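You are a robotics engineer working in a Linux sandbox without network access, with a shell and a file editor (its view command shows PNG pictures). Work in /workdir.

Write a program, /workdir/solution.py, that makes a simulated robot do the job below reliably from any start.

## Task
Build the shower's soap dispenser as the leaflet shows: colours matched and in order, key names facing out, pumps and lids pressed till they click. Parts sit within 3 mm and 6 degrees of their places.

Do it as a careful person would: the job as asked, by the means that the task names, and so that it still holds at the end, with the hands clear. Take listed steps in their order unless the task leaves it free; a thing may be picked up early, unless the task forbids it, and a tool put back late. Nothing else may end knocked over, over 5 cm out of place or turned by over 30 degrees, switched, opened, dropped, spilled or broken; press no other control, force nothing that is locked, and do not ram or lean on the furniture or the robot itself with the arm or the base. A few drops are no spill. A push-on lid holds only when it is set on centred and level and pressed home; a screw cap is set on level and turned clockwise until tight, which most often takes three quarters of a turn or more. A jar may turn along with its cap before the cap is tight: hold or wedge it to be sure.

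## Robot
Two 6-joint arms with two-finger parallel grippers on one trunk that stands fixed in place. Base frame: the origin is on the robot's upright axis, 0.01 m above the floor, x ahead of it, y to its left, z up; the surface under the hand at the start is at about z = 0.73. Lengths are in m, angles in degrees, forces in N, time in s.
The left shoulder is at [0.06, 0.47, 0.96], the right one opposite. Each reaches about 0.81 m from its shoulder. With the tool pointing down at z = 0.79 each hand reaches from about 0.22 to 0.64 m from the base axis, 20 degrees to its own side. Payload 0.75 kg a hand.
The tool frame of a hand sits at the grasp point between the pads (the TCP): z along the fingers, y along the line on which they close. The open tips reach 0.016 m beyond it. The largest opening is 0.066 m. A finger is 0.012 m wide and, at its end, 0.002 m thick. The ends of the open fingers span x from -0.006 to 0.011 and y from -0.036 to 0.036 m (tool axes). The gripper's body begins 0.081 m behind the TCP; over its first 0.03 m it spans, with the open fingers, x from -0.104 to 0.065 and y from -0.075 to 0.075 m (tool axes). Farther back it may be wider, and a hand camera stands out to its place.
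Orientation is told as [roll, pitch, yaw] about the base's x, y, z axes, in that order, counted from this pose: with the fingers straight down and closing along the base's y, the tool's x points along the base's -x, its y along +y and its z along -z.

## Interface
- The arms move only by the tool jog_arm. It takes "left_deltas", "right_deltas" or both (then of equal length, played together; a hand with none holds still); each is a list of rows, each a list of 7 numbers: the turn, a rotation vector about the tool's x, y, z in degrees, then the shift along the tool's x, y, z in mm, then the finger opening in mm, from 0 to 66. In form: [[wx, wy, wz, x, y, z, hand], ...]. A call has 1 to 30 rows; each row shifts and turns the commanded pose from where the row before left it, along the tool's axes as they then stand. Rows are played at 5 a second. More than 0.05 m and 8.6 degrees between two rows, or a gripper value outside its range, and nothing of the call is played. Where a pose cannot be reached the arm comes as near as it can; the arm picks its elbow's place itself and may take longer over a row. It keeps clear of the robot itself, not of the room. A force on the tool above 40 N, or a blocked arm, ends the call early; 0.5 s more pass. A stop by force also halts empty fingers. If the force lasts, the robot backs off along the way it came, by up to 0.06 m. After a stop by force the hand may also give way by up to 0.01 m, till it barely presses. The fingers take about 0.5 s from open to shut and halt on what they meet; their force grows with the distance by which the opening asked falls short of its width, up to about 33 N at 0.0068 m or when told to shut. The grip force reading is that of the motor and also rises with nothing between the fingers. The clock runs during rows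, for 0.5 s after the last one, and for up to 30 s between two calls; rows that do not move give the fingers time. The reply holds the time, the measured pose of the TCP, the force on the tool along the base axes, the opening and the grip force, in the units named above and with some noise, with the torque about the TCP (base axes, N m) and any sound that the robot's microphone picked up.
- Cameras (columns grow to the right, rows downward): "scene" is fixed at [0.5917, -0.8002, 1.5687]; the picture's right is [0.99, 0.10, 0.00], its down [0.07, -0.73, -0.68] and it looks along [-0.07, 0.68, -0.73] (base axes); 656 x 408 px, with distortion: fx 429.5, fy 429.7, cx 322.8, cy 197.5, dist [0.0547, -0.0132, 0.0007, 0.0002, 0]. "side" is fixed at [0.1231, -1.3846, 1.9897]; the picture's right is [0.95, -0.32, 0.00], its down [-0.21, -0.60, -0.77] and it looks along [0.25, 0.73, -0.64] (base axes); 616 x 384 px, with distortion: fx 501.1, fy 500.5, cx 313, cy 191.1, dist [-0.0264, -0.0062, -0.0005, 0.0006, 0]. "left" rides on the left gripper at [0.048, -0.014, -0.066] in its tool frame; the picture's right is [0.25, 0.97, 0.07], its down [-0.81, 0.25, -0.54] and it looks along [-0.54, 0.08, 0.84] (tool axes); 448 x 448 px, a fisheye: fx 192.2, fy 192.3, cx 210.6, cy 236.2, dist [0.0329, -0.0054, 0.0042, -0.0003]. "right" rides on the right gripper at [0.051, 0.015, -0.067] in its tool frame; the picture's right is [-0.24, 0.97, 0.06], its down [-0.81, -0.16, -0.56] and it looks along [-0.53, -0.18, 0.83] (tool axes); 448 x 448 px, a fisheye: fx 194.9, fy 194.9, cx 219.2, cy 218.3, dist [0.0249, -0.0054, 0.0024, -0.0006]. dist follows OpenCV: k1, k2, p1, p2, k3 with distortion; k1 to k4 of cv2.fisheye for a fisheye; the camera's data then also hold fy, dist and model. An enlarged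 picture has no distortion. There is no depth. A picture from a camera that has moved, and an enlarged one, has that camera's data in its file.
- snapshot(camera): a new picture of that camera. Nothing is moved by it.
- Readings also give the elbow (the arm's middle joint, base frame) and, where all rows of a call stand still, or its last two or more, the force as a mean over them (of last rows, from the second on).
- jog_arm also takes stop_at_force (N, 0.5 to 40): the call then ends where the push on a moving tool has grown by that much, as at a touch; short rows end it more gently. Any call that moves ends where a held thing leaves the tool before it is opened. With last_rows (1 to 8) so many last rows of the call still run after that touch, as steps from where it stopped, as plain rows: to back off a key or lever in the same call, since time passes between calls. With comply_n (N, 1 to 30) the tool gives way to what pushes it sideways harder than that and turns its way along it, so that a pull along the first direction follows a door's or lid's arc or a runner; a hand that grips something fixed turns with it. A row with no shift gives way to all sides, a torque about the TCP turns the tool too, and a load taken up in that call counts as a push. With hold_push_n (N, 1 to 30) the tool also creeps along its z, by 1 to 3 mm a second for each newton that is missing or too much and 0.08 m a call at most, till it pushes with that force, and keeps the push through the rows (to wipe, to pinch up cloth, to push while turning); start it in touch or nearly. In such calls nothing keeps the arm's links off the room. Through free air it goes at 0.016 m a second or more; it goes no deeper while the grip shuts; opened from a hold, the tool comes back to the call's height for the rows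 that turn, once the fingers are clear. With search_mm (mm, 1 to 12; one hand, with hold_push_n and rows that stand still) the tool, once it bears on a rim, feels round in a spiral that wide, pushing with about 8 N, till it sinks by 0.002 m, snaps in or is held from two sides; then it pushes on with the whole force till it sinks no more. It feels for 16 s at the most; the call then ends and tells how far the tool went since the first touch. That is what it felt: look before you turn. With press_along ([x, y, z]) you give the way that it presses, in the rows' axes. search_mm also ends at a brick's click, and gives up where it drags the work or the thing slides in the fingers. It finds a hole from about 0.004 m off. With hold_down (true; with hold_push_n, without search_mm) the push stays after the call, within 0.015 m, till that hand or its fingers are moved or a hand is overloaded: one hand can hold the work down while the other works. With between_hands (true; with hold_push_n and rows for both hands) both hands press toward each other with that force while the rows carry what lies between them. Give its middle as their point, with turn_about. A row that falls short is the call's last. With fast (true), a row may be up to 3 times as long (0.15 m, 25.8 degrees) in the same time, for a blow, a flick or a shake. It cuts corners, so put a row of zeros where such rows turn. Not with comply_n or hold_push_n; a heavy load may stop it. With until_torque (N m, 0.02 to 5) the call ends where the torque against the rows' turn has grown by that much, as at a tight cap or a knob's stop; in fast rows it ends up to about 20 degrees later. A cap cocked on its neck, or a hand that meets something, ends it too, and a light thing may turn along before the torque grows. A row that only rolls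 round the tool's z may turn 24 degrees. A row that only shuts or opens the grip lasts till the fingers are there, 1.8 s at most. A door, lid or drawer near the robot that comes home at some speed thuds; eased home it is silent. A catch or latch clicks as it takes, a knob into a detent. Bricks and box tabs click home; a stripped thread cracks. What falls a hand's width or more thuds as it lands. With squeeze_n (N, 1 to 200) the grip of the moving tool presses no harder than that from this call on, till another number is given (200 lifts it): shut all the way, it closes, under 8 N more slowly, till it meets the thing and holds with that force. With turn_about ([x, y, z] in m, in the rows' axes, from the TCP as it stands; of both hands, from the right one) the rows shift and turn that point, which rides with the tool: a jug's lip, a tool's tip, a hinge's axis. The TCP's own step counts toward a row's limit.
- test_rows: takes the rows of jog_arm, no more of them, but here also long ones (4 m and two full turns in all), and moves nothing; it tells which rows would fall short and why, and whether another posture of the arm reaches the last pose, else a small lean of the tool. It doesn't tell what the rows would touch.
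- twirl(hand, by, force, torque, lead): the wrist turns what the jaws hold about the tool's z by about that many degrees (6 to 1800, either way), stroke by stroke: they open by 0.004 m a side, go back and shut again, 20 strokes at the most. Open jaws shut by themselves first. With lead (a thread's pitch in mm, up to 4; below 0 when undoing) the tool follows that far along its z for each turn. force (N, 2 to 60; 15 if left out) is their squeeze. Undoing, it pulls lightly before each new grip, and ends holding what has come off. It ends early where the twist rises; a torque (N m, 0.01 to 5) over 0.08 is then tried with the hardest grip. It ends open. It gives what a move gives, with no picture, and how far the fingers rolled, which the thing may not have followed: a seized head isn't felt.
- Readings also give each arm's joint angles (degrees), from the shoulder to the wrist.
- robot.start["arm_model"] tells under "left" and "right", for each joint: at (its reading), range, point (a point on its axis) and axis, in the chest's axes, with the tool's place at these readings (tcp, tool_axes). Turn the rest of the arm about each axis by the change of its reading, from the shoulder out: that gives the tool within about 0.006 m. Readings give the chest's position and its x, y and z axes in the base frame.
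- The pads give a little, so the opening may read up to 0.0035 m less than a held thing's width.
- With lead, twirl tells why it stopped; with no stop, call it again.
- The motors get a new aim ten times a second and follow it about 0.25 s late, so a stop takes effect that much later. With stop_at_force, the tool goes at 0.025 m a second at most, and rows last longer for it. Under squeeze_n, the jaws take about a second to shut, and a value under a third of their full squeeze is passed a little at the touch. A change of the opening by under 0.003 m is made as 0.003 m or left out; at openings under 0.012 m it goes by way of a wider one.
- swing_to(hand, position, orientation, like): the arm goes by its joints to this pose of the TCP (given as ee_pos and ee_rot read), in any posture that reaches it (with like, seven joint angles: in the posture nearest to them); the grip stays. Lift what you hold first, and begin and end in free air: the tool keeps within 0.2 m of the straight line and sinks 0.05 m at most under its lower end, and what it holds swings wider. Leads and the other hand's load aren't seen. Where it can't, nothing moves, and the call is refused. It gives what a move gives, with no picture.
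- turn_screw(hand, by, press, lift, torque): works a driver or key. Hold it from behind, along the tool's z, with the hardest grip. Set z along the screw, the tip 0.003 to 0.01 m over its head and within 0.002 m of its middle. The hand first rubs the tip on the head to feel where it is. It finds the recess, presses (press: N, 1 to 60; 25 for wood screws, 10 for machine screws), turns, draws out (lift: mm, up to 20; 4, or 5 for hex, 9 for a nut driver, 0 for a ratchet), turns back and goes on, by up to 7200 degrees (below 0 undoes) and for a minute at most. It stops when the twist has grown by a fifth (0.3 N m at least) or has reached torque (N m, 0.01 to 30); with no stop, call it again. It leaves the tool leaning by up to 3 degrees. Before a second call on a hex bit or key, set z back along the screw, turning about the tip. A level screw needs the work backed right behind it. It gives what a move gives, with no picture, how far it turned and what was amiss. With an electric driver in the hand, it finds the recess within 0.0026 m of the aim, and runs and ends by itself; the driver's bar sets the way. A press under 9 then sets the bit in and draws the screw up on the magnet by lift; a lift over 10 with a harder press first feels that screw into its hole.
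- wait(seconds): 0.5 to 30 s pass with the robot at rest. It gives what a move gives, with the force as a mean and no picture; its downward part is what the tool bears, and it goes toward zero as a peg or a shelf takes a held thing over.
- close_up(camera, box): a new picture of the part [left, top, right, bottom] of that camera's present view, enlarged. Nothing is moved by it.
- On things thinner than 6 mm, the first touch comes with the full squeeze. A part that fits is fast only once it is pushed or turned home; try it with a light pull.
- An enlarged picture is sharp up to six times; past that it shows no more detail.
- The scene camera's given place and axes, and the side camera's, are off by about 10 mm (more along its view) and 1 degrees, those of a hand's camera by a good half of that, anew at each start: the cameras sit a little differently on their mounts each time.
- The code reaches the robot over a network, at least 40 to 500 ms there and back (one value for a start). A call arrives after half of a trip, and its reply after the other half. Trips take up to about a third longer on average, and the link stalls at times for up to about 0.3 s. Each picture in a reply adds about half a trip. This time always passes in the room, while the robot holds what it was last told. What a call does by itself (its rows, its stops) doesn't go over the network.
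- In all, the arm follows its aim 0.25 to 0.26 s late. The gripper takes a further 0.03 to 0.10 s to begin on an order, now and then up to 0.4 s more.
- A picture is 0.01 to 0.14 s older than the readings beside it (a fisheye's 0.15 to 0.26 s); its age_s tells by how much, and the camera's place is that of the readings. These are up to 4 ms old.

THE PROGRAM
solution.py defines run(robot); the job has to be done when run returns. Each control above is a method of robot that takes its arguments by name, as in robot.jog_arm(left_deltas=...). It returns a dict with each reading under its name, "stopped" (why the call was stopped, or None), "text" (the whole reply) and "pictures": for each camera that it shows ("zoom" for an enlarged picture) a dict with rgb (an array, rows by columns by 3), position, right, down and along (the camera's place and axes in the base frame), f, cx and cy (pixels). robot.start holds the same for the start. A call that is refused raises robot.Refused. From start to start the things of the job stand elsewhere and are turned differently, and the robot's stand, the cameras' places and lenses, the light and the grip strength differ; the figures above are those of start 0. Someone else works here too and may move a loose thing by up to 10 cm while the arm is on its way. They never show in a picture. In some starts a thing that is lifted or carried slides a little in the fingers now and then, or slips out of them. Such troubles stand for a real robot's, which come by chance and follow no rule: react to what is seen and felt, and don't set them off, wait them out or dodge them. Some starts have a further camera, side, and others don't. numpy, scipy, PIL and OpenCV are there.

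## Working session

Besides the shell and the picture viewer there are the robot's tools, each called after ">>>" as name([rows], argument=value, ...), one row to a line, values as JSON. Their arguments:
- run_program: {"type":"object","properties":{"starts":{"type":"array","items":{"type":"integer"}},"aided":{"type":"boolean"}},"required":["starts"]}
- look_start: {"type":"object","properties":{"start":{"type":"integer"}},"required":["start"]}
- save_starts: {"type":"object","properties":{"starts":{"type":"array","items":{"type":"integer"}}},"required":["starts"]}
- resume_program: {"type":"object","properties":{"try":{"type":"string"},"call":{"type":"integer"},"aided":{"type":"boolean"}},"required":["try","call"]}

Start 0 reads:
clock: 0.0
left_ee_pos: [0.3342, 0.1144, 1.0317]
left_ee_rot: [0.9, 0.8, -0.3]
left_wrist_force: [-0.1, 0.3, -0.4]
left_torque: [0.01, -0.01, -0.05]
left_grip_width: 0.066
left_grip_force: 0.1
left_joint angles: [52.3, 18.9, 0.0, 69.8, 0.2, 92.5, 51.9]
left_elbow: [0.1541, 0.3489, 1.225]
right_ee_pos: [0.3178, -0.1545, 1.066]
right_ee_rot: [-0.9, 0.8, 0.2]
right_wrist_force: [0.6, -0.9, 0.6]
right_torque: [0.02, 0.02, 0.01]
right_grip_width: 0.066
right_grip_force: 0.1
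right_joint angles: [50.7, 10.4, 0.0, 75.5, 0.0, 95.3, 50.5]
right_elbow: [0.131, -0.3829, 1.244]
chest position: [0.0002, 0.0002, 0.96]
chest axes: [[1.0, 0.0, 0.0], [0.0, 1.0, 0.0], [0.0, 0.0, 1.0]]
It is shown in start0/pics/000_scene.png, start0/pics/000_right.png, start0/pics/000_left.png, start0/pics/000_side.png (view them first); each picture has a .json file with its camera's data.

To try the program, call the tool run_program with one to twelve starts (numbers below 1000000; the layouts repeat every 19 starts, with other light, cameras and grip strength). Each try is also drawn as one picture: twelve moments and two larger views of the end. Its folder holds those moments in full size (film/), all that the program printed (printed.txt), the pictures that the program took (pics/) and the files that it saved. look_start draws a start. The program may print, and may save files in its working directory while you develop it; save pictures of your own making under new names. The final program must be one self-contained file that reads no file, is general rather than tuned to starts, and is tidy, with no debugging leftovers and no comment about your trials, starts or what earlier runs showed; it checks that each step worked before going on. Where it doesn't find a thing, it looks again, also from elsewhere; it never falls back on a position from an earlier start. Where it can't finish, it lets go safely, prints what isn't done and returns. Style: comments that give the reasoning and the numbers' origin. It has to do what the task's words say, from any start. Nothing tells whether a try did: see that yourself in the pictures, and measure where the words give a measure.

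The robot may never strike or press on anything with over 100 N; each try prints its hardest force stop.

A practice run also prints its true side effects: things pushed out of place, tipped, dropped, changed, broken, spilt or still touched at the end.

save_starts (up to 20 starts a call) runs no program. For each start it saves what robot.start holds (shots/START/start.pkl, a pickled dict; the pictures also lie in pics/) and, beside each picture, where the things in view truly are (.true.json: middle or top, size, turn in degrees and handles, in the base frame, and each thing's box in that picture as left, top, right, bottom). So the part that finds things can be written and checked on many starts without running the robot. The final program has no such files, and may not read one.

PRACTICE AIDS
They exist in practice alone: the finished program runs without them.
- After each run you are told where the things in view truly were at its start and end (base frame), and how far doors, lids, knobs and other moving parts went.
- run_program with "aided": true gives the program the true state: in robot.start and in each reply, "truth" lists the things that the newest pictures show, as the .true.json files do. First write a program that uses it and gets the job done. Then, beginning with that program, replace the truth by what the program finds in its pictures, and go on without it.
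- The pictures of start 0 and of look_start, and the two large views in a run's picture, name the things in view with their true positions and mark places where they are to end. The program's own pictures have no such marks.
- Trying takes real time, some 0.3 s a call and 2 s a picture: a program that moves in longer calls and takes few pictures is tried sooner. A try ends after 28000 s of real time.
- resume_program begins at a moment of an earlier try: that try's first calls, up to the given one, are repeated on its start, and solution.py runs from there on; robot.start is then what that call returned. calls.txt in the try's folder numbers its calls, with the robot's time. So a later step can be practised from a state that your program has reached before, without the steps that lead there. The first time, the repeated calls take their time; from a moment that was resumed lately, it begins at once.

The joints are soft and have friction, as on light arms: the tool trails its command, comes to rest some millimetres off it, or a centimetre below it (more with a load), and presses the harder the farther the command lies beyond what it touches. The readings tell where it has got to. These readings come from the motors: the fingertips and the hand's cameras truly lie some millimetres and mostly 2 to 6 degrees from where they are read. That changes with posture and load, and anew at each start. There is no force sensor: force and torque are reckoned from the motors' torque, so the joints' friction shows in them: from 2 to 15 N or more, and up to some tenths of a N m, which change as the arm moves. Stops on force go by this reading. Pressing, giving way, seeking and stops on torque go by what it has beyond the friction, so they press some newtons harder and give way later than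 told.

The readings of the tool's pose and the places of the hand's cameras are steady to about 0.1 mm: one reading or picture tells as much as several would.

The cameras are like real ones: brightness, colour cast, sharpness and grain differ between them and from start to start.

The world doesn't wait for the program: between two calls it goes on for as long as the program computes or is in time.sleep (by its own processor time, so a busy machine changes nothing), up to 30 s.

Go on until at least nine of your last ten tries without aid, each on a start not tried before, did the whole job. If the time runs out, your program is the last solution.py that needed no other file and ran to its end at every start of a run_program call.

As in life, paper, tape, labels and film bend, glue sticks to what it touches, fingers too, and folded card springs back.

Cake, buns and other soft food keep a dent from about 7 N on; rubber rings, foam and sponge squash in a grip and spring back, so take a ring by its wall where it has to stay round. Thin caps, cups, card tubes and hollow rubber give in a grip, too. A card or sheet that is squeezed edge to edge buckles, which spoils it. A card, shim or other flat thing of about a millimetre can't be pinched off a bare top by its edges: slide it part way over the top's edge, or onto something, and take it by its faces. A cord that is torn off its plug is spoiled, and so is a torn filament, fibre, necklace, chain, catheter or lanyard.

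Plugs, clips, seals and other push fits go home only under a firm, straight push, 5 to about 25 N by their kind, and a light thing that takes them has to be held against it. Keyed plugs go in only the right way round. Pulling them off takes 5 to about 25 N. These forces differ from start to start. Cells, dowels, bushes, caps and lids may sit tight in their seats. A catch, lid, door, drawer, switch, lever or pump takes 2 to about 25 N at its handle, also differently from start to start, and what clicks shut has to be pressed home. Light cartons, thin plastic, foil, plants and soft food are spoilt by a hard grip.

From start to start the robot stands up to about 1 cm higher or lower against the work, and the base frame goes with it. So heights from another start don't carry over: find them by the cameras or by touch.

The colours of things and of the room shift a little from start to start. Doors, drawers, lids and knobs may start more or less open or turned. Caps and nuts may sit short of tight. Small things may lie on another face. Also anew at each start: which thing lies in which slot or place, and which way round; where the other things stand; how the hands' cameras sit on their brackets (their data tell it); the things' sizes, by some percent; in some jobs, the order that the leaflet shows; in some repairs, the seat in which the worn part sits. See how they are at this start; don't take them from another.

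```bash
cd /workdir; ls -laR . | head -60; cat start0/pics/*.json; nproc; free -g; python3 -c "import cv2, scipy, numpy; print(cv2.__version__, scipy.__version__, numpy.__version__)"; pip list 2>/dev/null
```

```text
.:
total 16
drwxr-xr-x  4 agent agent 4096 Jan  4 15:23 .
drwxr-xr-x 22 root  root  4096 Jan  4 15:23 ..
drwxr-xr-x  2 agent agent 4096 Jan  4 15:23 pics
drwxr-xr-x  3 agent agent 4096 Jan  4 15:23 start0

./pics:
total 8
drwxr-xr-x 2 agent agent 4096 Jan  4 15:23 .
drwxr-xr-x 4 agent agent 4096 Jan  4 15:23 ..

./start0:
total 12
drwxr-xr-x 3 agent agent 4096 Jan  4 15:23 .
drwxr-xr-x 4 agent agent 4096 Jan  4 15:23 ..
drwxr-xr-x 2 agent agent 4096 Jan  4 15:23 pics

./start0/pics:
total 1240
drwxr-xr-x 2 agent agent   4096 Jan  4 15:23 .
drwxr-xr-x 3 agent agent   4096 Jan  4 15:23 ..
-rw-r--r-- 1 agent agent    276 Jan  1  1970 000_left.json
-rw-r--r-- 1 agent agent 249467 Jan  1  1970 000_left.png
-rw-r--r-- 1 agent agent    276 Jan  1  1970 000_right.json
-rw-r--r-- 1 agent agent 267884 Jan  1  1970 000_right.png
-rw-r--r-- 1 agent agent    274 Jan  1  1970 000_scene.json
-rw-r--r-- 1 agent agent 402307 Jan  1  1970 000_scene.png
-rw-r--r-- 1 agent agent    277 Jan  1  1970 000_side.json
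-rw-r--r-- 1 agent agent 317845 Jan  1  1970 000_side.png
{"position": [0.2878, 0.0996, 1.0989], "right": [-0.2455, 0.9681, -0.0496], "down": [0.8139, 0.2337, 0.5319], "along": [0.5265, 0.0902, -0.8454], "f": 192.2, "cx": 210.6, "cy": 236.2, "fy": 192.3, "dist": [0.0329, -0.0054, 0.0042, -0.0003], "model": "fisheye", "age_s": 0.211}{"position": [0.2668, -0.1374, 1.1342], "right": [0.2309, 0.9696, -0.0813], "down": [0.8229, -0.15, 0.5481], "along": [0.5193, -0.1935, -0.8324], "f": 194.9, "cx": 219.2, "cy": 218.3, "fy": 194.9, "dist": [0.0249, -0.0054, 0.0024, -0.0006], "model": "fisheye", "age_s": 0.159}{"position": [0.5917, -0.8002, 1.5687], "right": [0.9949, 0.101, 0.0], "down": [0.0736, -0.7253, -0.6845], "along": [-0.0691, 0.681, -0.7291], "f": 429.5, "cx": 322.8, "cy": 197.5, "fy": 429.7, "dist": [0.0547, -0.0132, 0.0007, 0.0002, 0], "model": "radial", "age_s": 0.106}{"position": [0.1231, -1.3846, 1.9897], "right": [0.946, -0.3242, 0.0], "down": [-0.2066, -0.6029, -0.7706], "along": [0.2498, 0.729, -0.6373], "f": 501.1, "cx": 313.0, "cy": 191.1, "fy": 500.5, "dist": [-0.0264, -0.0062, -0.0005, 0.0006, 0], "model": "radial", "age_s": 0.087}2
               total        used        free      shared  buff/cache   available
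Mem:               3           0           3           0           0           3
Swap:              0           0           0
4.12.0 1.16.1 2.3.5
```

View /workdir/start0/pics/000_scene.png

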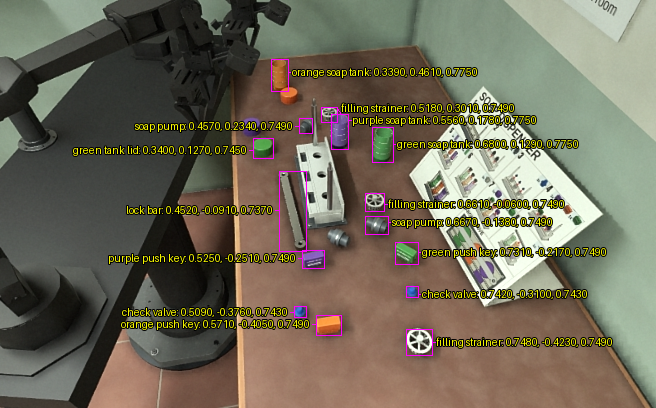

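View /workdir/start0/pics/000_right.png

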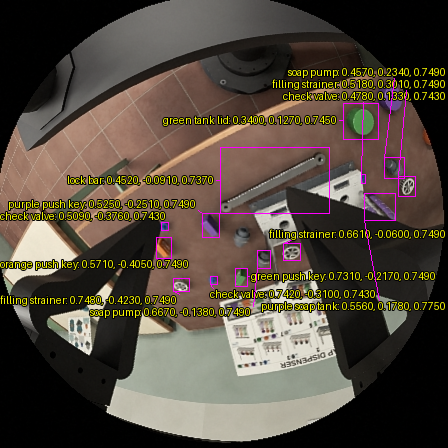

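View /workdir/start0/pics/000_left.png

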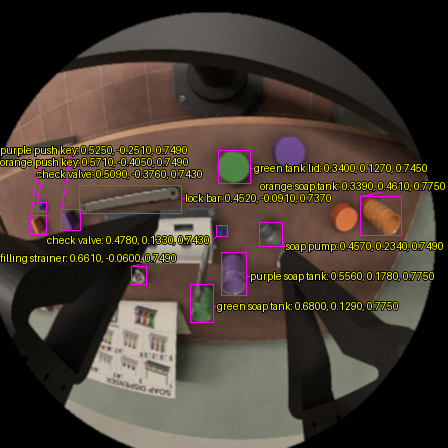

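View /workdir/start0/pics/000_side.png

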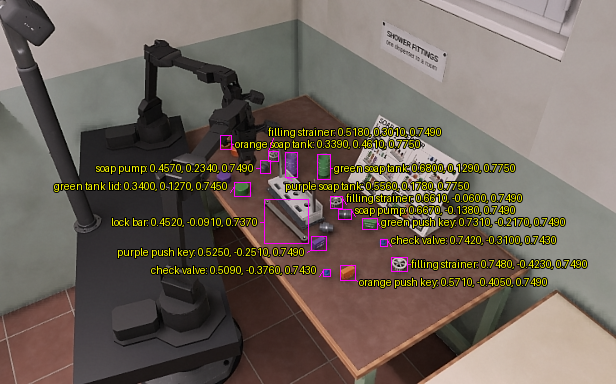

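>>> save_starts(starts=[0,1,2,3,4,5,6,7,8,9,10,11,12,13,14,15,16,17,18])

```text
shots/0: start.pkl, pics/000_scene.true.json, pics/000_right.true.json, pics/000_left.true.json, pics/000_side.true.json
shots/1: start.pkl, pics/000_scene.true.json, pics/000_right.true.json, pics/000_left.true.json, pics/000_side.true.json
shots/2: start.pkl, pics/000_scene.true.json, pics/000_right.true.json, pics/000_left.true.json, pics/000_side.true.json
shots/3: start.pkl, pics/000_scene.true.json, pics/000_right.true.json, pics/000_left.true.json, pics/000_side.true.json
shots/4: start.pkl, pics/000_scene.true.json, pics/000_right.true.json, pics/000_left.true.json, pics/000_side.true.json
shots/5: start.pkl, pics/000_scene.true.json, pics/000_right.true.json, pics/000_left.true.json, pics/000_side.true.json
shots/6: start.pkl, pics/000_scene.true.json, pics/000_right.true.json, pics/000_left.true.json, pics/000_side.true.json
shots/7: start.pkl, pics/000_scene.true.json, pics/000_right.true.json, pics/000_left.true.json, pics/000_side.true.json
shots/8: start.pkl, pics/000_scene.true.json, pics/000_right.true.json, pics/000_left.true.json, pics/000_side.true.json
shots/9: start.pkl, pics/000_scene.true.json, pics/000_right.true.json, pics/000_left.true.json, pics/000_side.true.json
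shots/10: start.pkl, pics/000_scene.true.json, pics/000_right.true.json, pics/000_left.true.json, pics/000_side.true.json
shots/11: start.pkl, pics/000_scene.true.json, pics/000_right.true.json, pics/000_left.true.json, pics/000_side.true.json
shots/12: start.pkl, pics/000_scene.true.json, pics/000_right.true.json, pics/000_left.true.json, pics/000_side.true.json
shots/13: start.pkl, pics/000_scene.true.json, pics/000_right.true.json, pics/000_left.true.json, pics/000_side.true.json
shots/14: start.pkl, pics/000_scene.true.json, pics/000_right.true.json, pics/000_left.true.json, pics/000_side.true.json
shots/15: start.pkl, pics/000_scene.true.json, pics/000_right.true.json, pics/000_left.true.json, pics/000_side.true.json
shots/16: start.pkl, pics/000_scene.true.json, pics/000_right.true.json, pics/000_left.true.json, pics/000_side.true.json
shots/17: start.pkl, pics/000_scene.true.json, pics/000_right.true.json, pics/000_left.true.json, pics/000_side.true.json
shots/18: start.pkl, pics/000_scene.true.json, pics/000_right.true.json, pics/000_left.true.json, pics/000_side.true.json
```

```bash
cd /workdir; ls -R shots | head -40; cat shots/0/pics/*scene.true.json; python3 -c "
import pickle
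d=pickle.load(open('shots/0/start.pkl','rb'))
for k,v in d.items():
    if k!='pictures': print(k,v)
for k,v in d['pictures'].items():
    print(k,{a:b for a,b in v.items() if a!='rgb'})
"
```

```text
shots:
0
1
10
11
12
13
14
15
16
17
18
2
3
4
5
6
7
8
9

shots/0:
pics
start.pkl

shots/0/pics:
000_left.json
000_left.png
000_left.true.json
000_right.json
000_right.png
000_right.true.json
000_scene.json
000_scene.png
000_scene.true.json
000_side.json
000_side.png
000_side.true.json

shots/1:
{"time_s": 0.0, "things": [{"name": "check valve", "centre": [0.509, -0.376, 0.743], "size": [0.023, 0.023, 0.025], "yaw": 137.0, "tilt": 0, "foot_top_z": [0.73, 0.755], "box": [294, 306, 306, 317]}, {"name": "green push key", "centre": [0.731, -0.217, 0.749], "size": [0.047, 0.019, 0.038], "yaw": -32.0, "tilt": 0, "foot_top_z": [0.73, 0.768], "box": [395, 242, 418, 264]}, {"name": "green soap tank", "centre": [0.68, 0.129, 0.775], "size": [0.049, 0.049, 0.09], "yaw": 11.0, "tilt": 0, "foot_top_z": [0.731, 0.82], "box": [372, 127, 393, 162]}, {"name": "filling strainer", "centre": [0.661, -0.06, 0.749], "size": [0.048, 0.048, 0.036], "yaw": -77.0, "tilt": 0, "foot_top_z": [0.73, 0.767], "box": [365, 193, 384, 211]}, {"name": "check valve", "centre": [0.478, 0.133, 0.743], "size": [0.023, 0.023, 0.025], "yaw": 5.0, "tilt": 0, "foot_top_z": [0.73, 0.755]}, {"name": "orange push key", "centre": [0.571, -0.405, 0.749], "size": [0.047, 0.019, 0.038], "yaw": -166.0, "tilt": 0, "foot_top_z": [0.73, 0.768], "box": [316, 315, 341, 335]}, {"name": "orange soap tank", "centre": [0.339, 0.461, 0.775], "size": [0.049, 0.049, 0.09], "yaw": -77.0, "tilt": 0, "foot_top_z": [0.731, 0.82], "box": [271, 59, 288, 91]}, {"name": "filling strainer", "centre": [0.518, 0.301, 0.749], "size": [0.048, 0.048, 0.036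], "yaw": 22.0, "tilt": 0, "foot_top_z": [0.73, 0.767], "box": [321, 107, 337, 122]}, {"name": "check valve", "centre": [0.742, -0.31, 0.743], "size": [0.023, 0.023, 0.025], "yaw": 40.0, "tilt": 0, "foot_top_z": [0.73, 0.755], "box": [406, 286, 418, 297]}, {"name": "purple push key", "centre": [0.525, -0.251, 0.749], "size": [0.047, 0.019, 0.038], "yaw": 19.0, "tilt": 0, "foot_top_z": [0.73, 0.768], "box": [302, 250, 324, 268]}, {"name": "purple soap tank", "centre": [0.556, 0.178, 0.775], "size": [0.049, 0.049, 0.09], "yaw": 2.0, "tilt": 0, "foot_top_z": [0.731, 0.82], "box": [331, 114, 348, 149]}, {"name": "filling strainer", "centre": [0.748, -0.423, 0.749], "size": [0.048, 0.048, 0.036], "yaw": -36.0, "tilt": 0, "foot_top_z": [0.73, 0.767], "box": [406, 329, 432, 355]}, {"name": "lock bar", "centre": [0.452, -0.091, 0.737], "size": [0.264, 0.026, 0.013], "yaw": -72.0, "tilt": 0, "foot_top_z": [0.73, 0.744], "box": [279, 171, 306, 251]}, {"name": "soap pump", "centre": [0.457, 0.234, 0.749], "size": [0.038, 0.038, 0.049], "yaw": -122.0, "tilt": 90, "foot_top_z": [0.73, 0.768], "box": [299, 118, 312, 133]}, {"name": "green tank lid", "centre": [0.34, 0.127, 0.745], "size": [0.055, 0.055, 0.029], "yaw": -88.0, "tilt": 0, "foot_top_z": [0.731, 0.759], "box": [253, 138, 273, 158]}, {"name": "soap pump", "centre": [0.667, -0.138, 0.749], "size": [0.038, 0.038, 0.049], "yaw": 157.0, "tilt": 90, "foot_top_z": [0.73, 0.768], "box": [365, 216, 388, 234]}]}stopped None
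text clock: 0.0
left_ee_pos: [0.3342, 0.1144, 1.0317]
left_ee_rot: [0.9, 0.8, -0.3]
left_wrist_force: [-0.1, 0.3, -0.4]
left_torque: [0.01, -0.01, -0.05]
left_grip_width: 0.066
left_grip_force: 0.1
left_joint angles: [52.3, 18.9, 0.0, 69.8, 0.2, 92.5, 51.9]
left_elbow: [0.1541, 0.3489, 1.225]
right_ee_pos: [0.3178, -0.1545, 1.066]
right_ee_rot: [-0.9, 0.8, 0.2]
right_wrist_force: [0.6, -0.9, 0.6]
right_torque: [0.02, 0.02, 0.01]
right_grip_width: 0.066
right_grip_force: 0.1
right_joint angles: [50.7, 10.4, 0.0, 75.5, 0.0, 95.3, 50.5]
right_elbow: [0.131, -0.3829, 1.244]
chest position: [0.0002, 0.0002, 0.96]
chest axes: [[1.0, 0.0, 0.0], [0.0, 1.0, 0.0], [0.0, 0.0, 1.0]]
clock 0.0
left_ee_pos [0.3342, 0.1144, 1.0317]
left_ee_rot [0.9, 0.8, -0.3]
left_wrist_force [-0.1, 0.3, -0.4]
left_torque [0.01, -0.01, -0.05]
left_grip_width 0.066
left_grip_force 0.1
left_joint angles [52.3, 18.9, 0.0, 69.8, 0.2, 92.5, 51.9]
left_elbow [0.1541, 0.3489, 1.225]
right_ee_pos [0.3178, -0.1545, 1.066]
right_ee_rot [-0.9, 0.8, 0.2]
right_wrist_force [0.6, -0.9, 0.6]
right_torque [0.02, 0.02, 0.01]
right_grip_width 0.066
right_grip_force 0.1
right_joint angles [50.7, 10.4, 0.0, 75.5, 0.0, 95.3, 50.5]
right_elbow [0.131, -0.3829, 1.244]
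chest position [0.0002, 0.0002, 0.96]
chest axes [[1.0, 0.0, 0.0], [0.0, 1.0, 0.0], [0.0, 0.0, 1.0]]
arm_model {'left': {'at': [52.28, 18.89, 0.0, 69.81, 0.15, 92.53, 51.89], 'range': [[-175.0, 175.0], [-104.0, 70.0], [0.0, 0.0], [2.0, 178.0], [-175.0, 175.0], [-105.0, 126.0], [-175.0, 175.0]], 'point': [[0.06, 0.47, -0.048], [0.06, 0.47, 0.0], [0.06, 0.47, 0.0], [0.1539, 0.3486, 0.2646], [0.2762, 0.1905, 0.2691], [0.3374, 0.1114, 0.2714], [0.3358, 0.113, 0.1667]], 'axis': [[0.0, 0.0, -1.0], [0.791, 0.6118, 0.0], [0.0, 0.0, 0.0], [0.791, 0.6118, 0.0], [-0.6117, 0.7908, -0.0227], [0.791, 0.6118, -0.0027], [0.0153, -0.0154, 0.9998]], 'slides': [False, False, False, False, False, False, False], 'tcp': [0.3344, 0.1145, 0.0717], 'tool_axes': [[-0.9999, 0.006, 0.0146], [0.0062, 0.9999, 0.0153], [-0.0145, 0.0154, -0.9998]]}, 'right': {'at': [50.74, 10.37, 0.0, 75.55, 0.02, 95.33, 50.51], 'range': [[-175.0, 175.0], [-104.0, 70.0], [0.0, 0.0], [2.0, 178.0], [-175.0, 175.0], [-105.0, 126.0], [-175.0, 175.0]], 'point': [[0.06, -0.47, -0.0481], [0.06, -0.47, 0.0], [0.06, -0.47, 0.0], [0.1312, -0.3828, 0.2844], [0.2575, -0.2284, 0.2986], [0.3206, -0.1511, 0.3058], [0.3191, -0.1529, 0.201]], 'axis': [[0.0, 0.0, 1.0], [-0.7743, 0.6328, 0.0], [0.0, 0.0, 0.0], [-0.7743, 0.6328, 0.0], [0.6312, 0.7724, 0.0712], [-0.7744, 0.6328, 0.0004], [-0.014, -0.0166, -0.9998]], 'slides': [False, False, False, False, False, False, False], 'tcp': [0.3178, -0.1544, 0.1061], 'tool_axes': [[-0.9999, -0.0032, 0.0133], [-0.0035, 0.9999, -0.0166], [-0.0133, -0.0166, -0.9998]]}}
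scene {'position': array([ 0.5917, -0.8002,  1.5687]), 'right': array([0.9949, 0.101 , 0.    ]), 'down': array([ 0.0736, -0.7253, -0.6845]), 'along': array([-0.0691,  0.681 , -0.7291]), 'f': 429.5, 'cx': 322.8, 'cy': 197.5, 'fy': 429.7, 'dist': array([ 0.0547, -0.0132,  0.0007,  0.0002,  0.    ]), 'model': 'radial', 'age_s': 0.106}
right {'position': array([ 0.2668, -0.1374,  1.1342]), 'right': array([ 0.2309,  0.9696, -0.0813]), 'down': array([ 0.8229, -0.15  ,  0.5481]), 'along': array([ 0.5193, -0.1935, -0.8324]), 'f': 194.9, 'cx': 219.2, 'cy': 218.3, 'fy': 194.9, 'dist': array([ 0.0249, -0.0054,  0.0024, -0.0006]), 'model': 'fisheye', 'age_s': 0.159}
left {'position': array([0.2878, 0.0996, 1.0989]), 'right': array([-0.2455,  0.9681, -0.0496]), 'down': array([0.8139, 0.2337, 0.5319]), 'along': array([ 0.5265,  0.0902, -0.8454]), 'f': 192.2, 'cx': 210.6, 'cy': 236.2, 'fy': 192.3, 'dist': array([ 0.0329, -0.0054,  0.0042, -0.0003]), 'model': 'fisheye', 'age_s': 0.211}
side {'position': array([ 0.1231, -1.3846,  1.9897]), 'right': array([ 0.946 , -0.3242,  0.    ]), 'down': array([-0.2066, -0.6029, -0.7706]), 'along': array([ 0.2498,  0.729 , -0.6373]), 'f': 501.1, 'cx': 313.0, 'cy': 191.1, 'fy': 500.5, 'dist': array([-0.0264, -0.0062, -0.0005,  0.0006,  0.    ]), 'model': 'radial', 'age_s': 0.087}
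```

```bash
cd /workdir; cat > solution.py <<'E'
import pickle
def run(robot):
    print(robot.start.get('truth'))
    r=robot.close_up(camera='scene',box=[400,80,620,310])
    print(r['text']); print({k:(v if k!='rgb' else v.shape) for k,v in r['pictures']['zoom'].items()})
    for box in ([410,90,530,210],[480,130,600,250],[430,190,550,310],[265,90,375,250],[290,210,400,280]):
        r=robot.close_up(camera='scene',box=box)
        print({k:(v if k!='rgb' else v.shape) for k,v in r['pictures']['zoom'].items()})
    r=robot.close_up(camera='side',box=[340,110,480,250])
    r=robot.close_up(camera='side',box=[255,150,345,240])
    r=robot.close_up(camera='right',box=[215,250,365,390])
    print({k:(v if k!='rgb' else v.shape) for k,v in r['pictures']['zoom'].items()})
    print(r['text'])
    print(r.get('truth'))
E
```

```text
(no output)
```

>>> run_program(starts=[0], aided=true)

```text
start 0: the program ran to its end; ended at 2 s after 9 calls; force stops 0; side effects: none; picture: runs/002_start0/film.png
truly, at the start (base frame, m): check valve middle [0.509, -0.376, 0.743], turned 137.0 degrees; green push key middle [0.731, -0.217, 0.749], turned -32.0 degrees; green soap tank middle [0.68, 0.129, 0.775], turned 11.0 degrees; filling strainer middle [0.661, -0.06, 0.749], turned -77.0 degrees; check valve middle [0.478, 0.133, 0.743], turned 5.0 degrees; orange push key middle [0.571, -0.405, 0.749], turned -166.0 degrees; orange soap tank middle [0.339, 0.461, 0.775], turned -77.0 degrees; filling strainer middle [0.518, 0.301, 0.749], turned 22.0 degrees; check valve middle [0.742, -0.31, 0.743], turned 40.0 degrees; purple push key middle [0.525, -0.251, 0.749], turned 19.0 degrees; purple soap tank middle [0.556, 0.178, 0.775], turned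 2.0 degrees; filling strainer middle [0.748, -0.423, 0.749], turned -36.0 degrees; lock bar middle [0.452, -0.091, 0.737], turned -72.0 degrees; soap pump middle [0.457, 0.234, 0.749], turned -122.0 degrees; green tank lid middle [0.34, 0.127, 0.745], turned -88.0 degrees; soap pump middle [0.667, -0.138, 0.749], turned 157.0 degrees
truly, at the end (base frame, m): check valve middle [0.509, -0.376, 0.743], turned 137.0 degrees; green push key middle [0.731, -0.217, 0.749], turned -32.0 degrees; green soap tank middle [0.68, 0.129, 0.775], turned 11.0 degrees; filling strainer middle [0.661, -0.06, 0.749], turned -77.0 degrees; check valve middle [0.478, 0.133, 0.743], turned 5.0 degrees; orange push key middle [0.571, -0.405, 0.749], turned -166.0 degrees; orange soap tank middle [0.339, 0.461, 0.775], turned -77.0 degrees; filling strainer middle [0.518, 0.301, 0.749], turned 22.0 degrees; check valve middle [0.742, -0.31, 0.743], turned 40.0 degrees; purple push key middle [0.525, -0.251, 0.749], turned 19.0 degrees; purple soap tank middle [0.556, 0.178, 0.775], turned 2.0 degrees; filling strainer middle [0.748, -0.423, 0.749], turned -36.0 degrees; lock bar middle [0.452, -0.091, 0.737], turned -72.0 degrees; soap pump middle [0.457, 0.234, 0.749], turned -122.0 degrees; green tank lid middle [0.34, 0.127, 0.745], turned -88.0 degrees; soap pump middle [0.667, -0.138, 0.749], turned 157.0 degrees
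,  0.5491]), 'along': array([ 0.5206, -0.1919, -0.8319]), 'f': 206.1, 'cx': 5.8, 'cy': 5.8, 'age_s': 0.159, 'rgb': (448, 448, 3)}
1.06 times; it has an f, cx and cy of its own
[{'name': 'check valve', 'centre': [0.509, -0.376, 0.743], 'size': [0.023, 0.023, 0.025], 'yaw': 137.0, 'tilt': 0, 'foot_top_z': [0.73, 0.755]}, {'name': 'green push key', 'centre': [0.731, -0.217, 0.749], 'size': [0.047, 0.019, 0.038], 'yaw': -32.0, 'tilt': 0, 'foot_top_z': [0.73, 0.768]}, {'name': 'green soap tank', 'centre': [0.68, 0.129, 0.775], 'size': [0.049, 0.049, 0.09], 'yaw': 11.0, 'tilt': 0, 'foot_top_z': [0.731, 0.82]}, {'name': 'filling strainer', 'centre': [0.661, -0.06, 0.749], 'size': [0.048, 0.048, 0.036], 'yaw': -77.0, 'tilt': 0, 'foot_top_z': [0.73, 0.767]}, {'name': 'check valve', 'centre': [0.478, 0.133, 0.743], 'size': [0.023, 0.023, 0.025], 'yaw': 5.0, 'tilt': 0, 'foot_top_z': [0.73, 0.755]}, {'name': 'orange push key', 'centre': [0.571, -0.405, 0.749], 'size': [0.047, 0.019, 0.038], 'yaw': -166.0, 'tilt': 0, 'foot_top_z': [0.73, 0.768]}, {'name': 'orange soap tank', 'centre': [0.339, 0.461, 0.775], 'size': [0.049, 0.049, 0.09], 'yaw': -77.0, 'tilt': 0, 'foot_top_z': [0.731, 0.82]}, {'name': 'filling strainer', 'centre': [0.518, 0.301, 0.749], 'size': [0.048, 0.048, 0.036], 'yaw': 22.0, 'tilt': 0, 'foot_top_z': [0.73, 0.767]}, {'name': 'check valve', 'centre': [0.742, -0.31, 0.743], 'size': [0.023, 0.023, 0.025], 'yaw': 40.0, 'tilt': 0, 'foot_top_z': [0.73, 0.755]}, {'name': 'purple push key', 'centre': [0.525, -0.251, 0.749], 'size': [0.047, 0.019, 0.038], 'yaw': 19.0, 'tilt': 0, 'foot_top_z': [0.73, 0.768]}, {'name': 'purple soap tank', 'centre': [0.556, 0.178, 0.775], 'size': [0.049, 0.049, 0.09], 'yaw': 2.0, 'tilt': 0, 'foot_top_z': [0.731, 0.82]}, {'name': 'filling strainer',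 'centre': [0.748, -0.423, 0.749], 'size': [0.048, 0.048, 0.036], 'yaw': -36.0, 'tilt': 0, 'foot_top_z': [0.73, 0.767]}, {'name': 'lock bar', 'centre': [0.452, -0.091, 0.737], 'size': [0.264, 0.026, 0.013], 'yaw': -72.0, 'tilt': 0, 'foot_top_z': [0.73, 0.744]}, {'name': 'soap pump', 'centre': [0.457, 0.234, 0.749], 'size': [0.038, 0.038, 0.049], 'yaw': -122.0, 'tilt': 90, 'foot_top_z': [0.73, 0.768]}, {'name': 'green tank lid', 'centre': [0.34, 0.127, 0.745], 'size': [0.055, 0.055, 0.029], 'yaw': -88.0, 'tilt': 0, 'foot_top_z': [0.731, 0.759]}, {'name': 'soap pump', 'centre': [0.667, -0.138, 0.749], 'size': [0.038, 0.038, 0.049], 'yaw': 157.0, 'tilt': 90, 'foot_top_z': [0.73, 0.768]}]
```

```bash
cd /workdir; ls -R runs | head -60; cut -c1-600 runs/002_start0/printed.txt; cat runs/002_start0/calls.txt
```

```text
runs:
002_start0

runs/002_start0:
calls.txt
film
film.png
pics
printed.txt
solution.py

runs/002_start0/film:
00_0s.png
01_0s.png
02_0s.png
03_0s.png
04_0s.png
05_0s.png
06_2s.png
07_2s.png
08_2s.png
09_2s.png
10_2s.png
11_2s.png

runs/002_start0/pics:
000_left.json
000_left.png
000_right.json
000_right.png
000_scene.json
000_scene.png
000_side.json
000_side.png
001_zoom.json
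001_zoom.png
002_zoom.json
002_zoom.png
003_zoom.json
003_zoom.png
004_zoom.json
004_zoom.png
005_zoom.json
005_zoom.png
006_zoom.json
006_zoom.png
007_zoom.json
007_zoom.png
008_zoom.json
008_zoom.png
009_zoom.json
009_zoom.png
[{'name': 'check valve', 'centre': [0.509, -0.376, 0.743], 'size': [0.023, 0.023, 0.025], 'yaw': 137.0, 'tilt': 0, 'foot_top_z': [0.73, 0.755]}, {'name': 'green push key', 'centre': [0.731, -0.217, 0.749], 'size': [0.047, 0.019, 0.038], 'yaw': -32.0, 'tilt': 0, 'foot_top_z': [0.73, 0.768]}, {'name': 'green soap tank', 'centre': [0.68, 0.129, 0.775], 'size': [0.049, 0.049, 0.09], 'yaw': 11.0, 'tilt': 0, 'foot_top_z': [0.731, 0.82]}, {'name': 'filling strainer', 'centre': [0.661, -0.06, 0.749], 'size': [0.048, 0.048, 0.036], 'yaw': -77.0, 'tilt': 0, 'foot_top_z': [0.73, 0.767]}, {'name': 'check 
1.80 times; it has an f, cx and cy of its own
{'position': array([ 0.5917, -0.8002,  1.5687]), 'right': array([0.9949, 0.101 , 0.    ]), 'down': array([ 0.0736, -0.7253, -0.6845]), 'along': array([-0.0691,  0.681 , -0.7291]), 'f': 773.3, 'cx': 58.5, 'cy': 210.3, 'age_s': 0.096, 'rgb': (412, 656, 3)}
{'position': array([ 0.5917, -0.8002,  1.5687]), 'right': array([0.9949, 0.101 , 0.    ]), 'down': array([ 0.0736, -0.7253, -0.6845]), 'along': array([-0.0691,  0.681 , -0.7291]), 'f': 1480.7, 'cx': -174.5, 'cy': 368.6, 'age_s': 0.1, 'rgb': (412, 656, 3)}
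{'position': array([ 0.5917, -0.8002,  1.5687]), 'right': array([0.9949, 0.101 , 0.    ]), 'down': array([ 0.0736, -0.7253, -0.6845]), 'along': array([-0.0691,  0.681 , -0.7291]), 'f': 1485.8, 'cx': -411.8, 'cy': 231.4, 'age_s': 0.093, 'rgb': (412, 656, 3)}
{'position': array([ 0.5917, -0.8002,  1.5687]), 'right': array([0.9949, 0.101 , 0.    ]), 'down': array([ 0.0736, -0.7253, -0.6845]), 'along': array([-0.0691,  0.681 , -0.7291]), 'f': 1484.8, 'cx': -243.1, 'cy': 25.8, 'age_s': 0.086, 'rgb': (412, 656, 3)}
{'position': array([ 0.5917, -0.8002,  1.5687]), 'right': array([0.9949, 0.101 , 0.    ]), 'down': array([ 0.0736, -0.7253, -0.6845]), 'along': array([-0.0691,  0.681 , -0.7291]), 'f': 1107.9, 'cx': 335.1, 'cy': 276.2, 'age_s': 0.08, 'rgb': (412, 656, 3)}
{'position': array([ 0.5917, -0.8002,  1.5687]), 'right': array([0.9949, 0.101 , 0.    ]), 'down': array([ 0.0736, -0.7253, -0.6845]), 'along': array([-0.0691,  0.681 , -0.7291]), 'f': 2533.4, 'cx': 197.4, 'cy': -73.5, 'age_s': 0.083, 'rgb': (412, 656, 3)}
{'position': array([ 0.267 , -0.1371,  1.1341]), 'right': array([ 0.2311,  0.9698, -0.079 ]), 'down': array([ 0.822 , -0.1511,  0.5491]), 'along': array([ 0.5206, -0.1919, -0.8319]), 'f': 206.1, 'cx': 5.8, 'cy': 5.8, 'age_s': 0.159, 'rgb': (448, 448, 3)}
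1.06 times; it has an f, cx and cy of its own
[{'name': 'check valve', 'centre': [0.509, -0.376, 0.743], 'size': [0.023, 0.023, 0.025], 'yaw': 137.0, 'tilt': 0, 'foot_top_z': [0.73, 0.755]}, {'name': 'green push key', 'centre': [0.731, -0.217, 0.749], 'size': [0.047, 0.019, 0.038], 'yaw': -32.0, 'tilt': 0, 'foot_top_z': [0.73, 0.768]}, {'name': 'green soap tank', 'centre': [0.68, 0.129, 0.775], 'size': [0.049, 0.049, 0.09], 'yaw': 11.0, 'tilt': 0, 'foot_top_z': [0.731, 0.82]}, {'name': 'filling strainer', 'centre': [0.661, -0.06, 0.749], 'size': [0.048, 0.048, 0.036], 'yaw': -77.0, 'tilt': 0, 'foot_top_z': [0.73, 0.767]}, {'name': 'check 
1 0.1 s close_up
2 0.3 s close_up
3 0.4 s close_up
4 0.6 s close_up
5 0.7 s close_up
6 0.9 s close_up
7 1.1 s close_up
8 1.2 s close_up
9 1.4 s close_up
```

View /workdir/runs/002_start0/film.png

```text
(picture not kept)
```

View /workdir/runs/002_start0/pics/001_zoom.png

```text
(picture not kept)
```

View /workdir/runs/002_start0/pics/005_zoom.png

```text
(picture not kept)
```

View /workdir/runs/002_start0/pics/006_zoom.png

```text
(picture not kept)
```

View /workdir/runs/002_start0/pics/009_zoom.png

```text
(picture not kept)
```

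```bash
cd /workdir; cat > solution.py <<'E'
import pickle
def run(robot):
    out=[]
    for y in range(75,320,60):
        for x in range(400,620,100):
            r=robot.close_up(camera='scene',box=[x,y,x+109,y+68]); out.append(r['pictures']['zoom']); print(r['text'])
    for y in range(50,360,60):
        for x in range(235,435,100):
            r=robot.close_up(camera='scene',box=[x,y,x+109,y+68]); out.append(r['pictures']['zoom'])
    r=robot.close_up(camera='side',box=[255,170,345,230])
    r=robot.close_up(camera='side',box=[255,130,345,190])
    r=robot.close_up(camera='scene',box=[360,190,390,215]); print(r['text'])
    r=robot.close_up(camera='scene',box=[400,280,425,300]); print(r['text'])
E
```

```text
(no output)
```

>>> run_program(starts=[0], aided=true)

```text
start 0: the program crashed; ended at 0 s after 3 calls; force stops 0; side effects: none; picture: runs/003_start0/film.png
truly, at the start (base frame, m): check valve middle [0.509, -0.376, 0.743], turned 137.0 degrees; green push key middle [0.731, -0.217, 0.749], turned -32.0 degrees; green soap tank middle [0.68, 0.129, 0.775], turned 11.0 degrees; filling strainer middle [0.661, -0.06, 0.749], turned -77.0 degrees; check valve middle [0.478, 0.133, 0.743], turned 5.0 degrees; orange push key middle [0.571, -0.405, 0.749], turned -166.0 degrees; orange soap tank middle [0.339, 0.461, 0.775], turned -77.0 degrees; filling strainer middle [0.518, 0.301, 0.749], turned 22.0 degrees; check valve middle [0.742, -0.31, 0.743], turned 40.0 degrees; purple push key middle [0.525, -0.251, 0.749], turned 19.0 degrees; purple soap tank middle [0.556, 0.178, 0.775], turned 2.0 degrees; filling strainer middle [0.748, -0.423, 0.749], turned -36.0 degrees; lock bar middle [0.452, -0.091, 0.737],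 turned -72.0 degrees; soap pump middle [0.457, 0.234, 0.749], turned -122.0 degrees; green tank lid middle [0.34, 0.127, 0.745], turned -88.0 degrees; soap pump middle [0.667, -0.138, 0.749], turned 157.0 degrees
truly, at the end (base frame, m): check valve middle [0.509, -0.376, 0.743], turned 137.0 degrees; green push key middle [0.731, -0.217, 0.749], turned -32.0 degrees; green soap tank middle [0.68, 0.129, 0.775], turned 11.0 degrees; filling strainer middle [0.661, -0.06, 0.749], turned -77.0 degrees; check valve middle [0.478, 0.133, 0.743], turned 5.0 degrees; orange push key middle [0.571, -0.405, 0.749], turned -166.0 degrees; orange soap tank middle [0.339, 0.461, 0.775], turned -77.0 degrees; filling strainer middle [0.518, 0.301, 0.749], turned 22.0 degrees; check valve middle [0.742, -0.31, 0.743], turned 40.0 degrees; purple push key middle [0.525, -0.251, 0.749], turned 19.0 degrees; purple soap tank middle [0.556, 0.178, 0.775], turned 2.0 degrees; filling strainer middle [0.748, -0.423, 0.749], turned -36.0 degrees; lock bar middle [0.452, -0.091, 0.737], turned -72.0 degrees; soap pump middle [0.457, 0.234, 0.749], turned -122.0 degrees; green tank lid middle [0.34, 0.127, 0.745], turned -88.0 degrees; soap pump middle [0.667, -0.138, 0.749], turned 157.0 degrees
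6.08 times; it has an f, cx and cy of its own
6.09 times; it has an f, cx and cy of its own
Traceback (most recent call last):
  File "solution.py", line 6, in run
    r=robot.close_up(camera='scene',box=[x,y,x+109,y+68]); out.append(r['pictures']['zoom']); print(r['text'])
Refused: 709 is not a number from 0 to 656
```

```bash
cd /workdir; sed -i 's/range(400,620,100)/range(400,520,100)/' solution.py
```

```text
(no output)
```

>>> run_program(starts=[0], aided=true)

```text
start 0: the program crashed; ended at 4 s after 21 calls; force stops 0; side effects: none; picture: runs/004_start0/film.png
truly, at the start (base frame, m): check valve middle [0.509, -0.376, 0.743], turned 137.0 degrees; green push key middle [0.731, -0.217, 0.749], turned -32.0 degrees; green soap tank middle [0.68, 0.129, 0.775], turned 11.0 degrees; filling strainer middle [0.661, -0.06, 0.749], turned -77.0 degrees; check valve middle [0.478, 0.133, 0.743], turned 5.0 degrees; orange push key middle [0.571, -0.405, 0.749], turned -166.0 degrees; orange soap tank middle [0.339, 0.461, 0.775], turned -77.0 degrees; filling strainer middle [0.518, 0.301, 0.749], turned 22.0 degrees; check valve middle [0.742, -0.31, 0.743], turned 40.0 degrees; purple push key middle [0.525, -0.251, 0.749], turned 19.0 degrees; purple soap tank middle [0.556, 0.178, 0.775], turned 2.0 degrees; filling strainer middle [0.748, -0.423, 0.749], turned -36.0 degrees; lock bar middle [0.452, -0.091, 0.737], turned -72.0 degrees; soap pump middle [0.457, 0.234, 0.749], turned -122.0 degrees; green tank lid middle [0.34, 0.127, 0.745], turned -88.0 degrees; soap pump middle [0.667, -0.138, 0.749], turned 157.0 degrees
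truly, at the end (base frame, m): check valve middle [0.509, -0.376, 0.743], turned 137.0 degrees; green push key middle [0.731, -0.217, 0.749], turned -32.0 degrees; green soap tank middle [0.68, 0.129, 0.775], turned 11.0 degrees; filling strainer middle [0.661, -0.06, 0.749], turned -77.0 degrees; check valve middle [0.478, 0.133, 0.743], turned 5.0 degrees; orange push key middle [0.571, -0.405, 0.749], turned -166.0 degrees; orange soap tank middle [0.339, 0.461, 0.775], turned -77.0 degrees; filling strainer middle [0.518, 0.301, 0.749], turned 22.0 degrees; check valve middle [0.742, -0.31, 0.743], turned 40.0 degrees; purple push key middle [0.525, -0.251, 0.749], turned 19.0 degrees; purple soap tank middle [0.556, 0.178, 0.775], turned 2.0 degrees; filling strainer middle [0.748, -0.423, 0.749], turned -36.0 degrees; lock bar middle [0.452, -0.091, 0.737], turned -72.0 degrees; soap pump middle [0.457, 0.234, 0.749], turned -122.0 degrees; green tank lid middle [0.34, 0.127, 0.745], turned -88.0 degrees; soap pump middle [0.667, -0.138, 0.749], turned 157.0 degrees
6.08 times; it has an f, cx and cy of its own
6.09 times; it has an f, cx and cy of its own
6.08 times; it has an f, cx and cy of its own
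6.12 times; it has an f, cx and cy of its own
6.08 times; it has an f, cx and cy of its own
6.11 times; it has an f, cx and cy of its own
6.07 times; it has an f, cx and cy of its own
6.09 times; it has an f, cx and cy of its own
6.11 times; it has an f, cx and cy of its own
6.10 times; it has an f, cx and cy of its own
Traceback (most recent call last):
  File "solution.py", line 9, in run
    r=robot.close_up(camera='scene',box=[x,y,x+109,y+68]); out.append(r['pictures']['zoom'])
Refused: 418 is not a number from 0 to 408
```

```bash
cd /workdir; mkdir -p dev; cat > dev/util.py <<'E'
import json, numpy as np, cv2, glob
def load(p):
    p=p.replace('.png','').replace('.json','')
    d=json.load(open(p+'.json')); 
    for k in ('position','right','down','along','dist'):
        if k in d: d[k]=np.array(d[k],float)
    d['rgb']=cv2.imread(p+'.png')[:,:,::-1].copy()
    return d
def mosaic(ps,f=2600):
    xs=[];ys=[]
    for p in ps:
        h,w=p['rgb'].shape[:2]
        xs+=[(0-p['cx'])/p['f'],(w-p['cx'])/p['f']]; ys+=[(0-p['cy'])/p['f'],(h-p['cy'])/p['f']]
    cx=-min(xs)*f; cy=-min(ys)*f; W=int((max(xs)-min(xs))*f); H=int((max(ys)-min(ys))*f)
    out=np.zeros((H,W,3),np.uint8)
    for p in ps:
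        s=f/p['f']; M=np.array([[s,0,cx-s*p['cx']],[0,s,cy-s*p['cy']]])
        cv2.warpAffine(p['rgb'],M,(W,H),dst=out,borderMode=cv2.BORDER_TRANSPARENT,flags=cv2.INTER_CUBIC)
    d=dict(ps[0]); d.update(rgb=out,f=f,cx=cx,cy=cy); return d
def save(n,rgb): cv2.imwrite(n,rgb[:,:,::-1] if rgb.ndim==3 else rgb)
E
python3 -c "
import sys; sys.path.insert(0,'dev')
from util import *
ps=[load('runs/004_start0/pics/%03d_zoom'%i) for i in range(1,11)]
m=mosaic(ps); save('pics/leaf.png',m['rgb']); print(m['rgb'].shape)
ps=[load('runs/004_start0/pics/%03d_zoom'%i) for i in range(11,21)]
m=mosaic(ps); save('pics/table.png',m['rgb']); print(m['rgb'].shape)
"
```

```text
(1846, 1242, 3)
(1856, 1260, 3)
```

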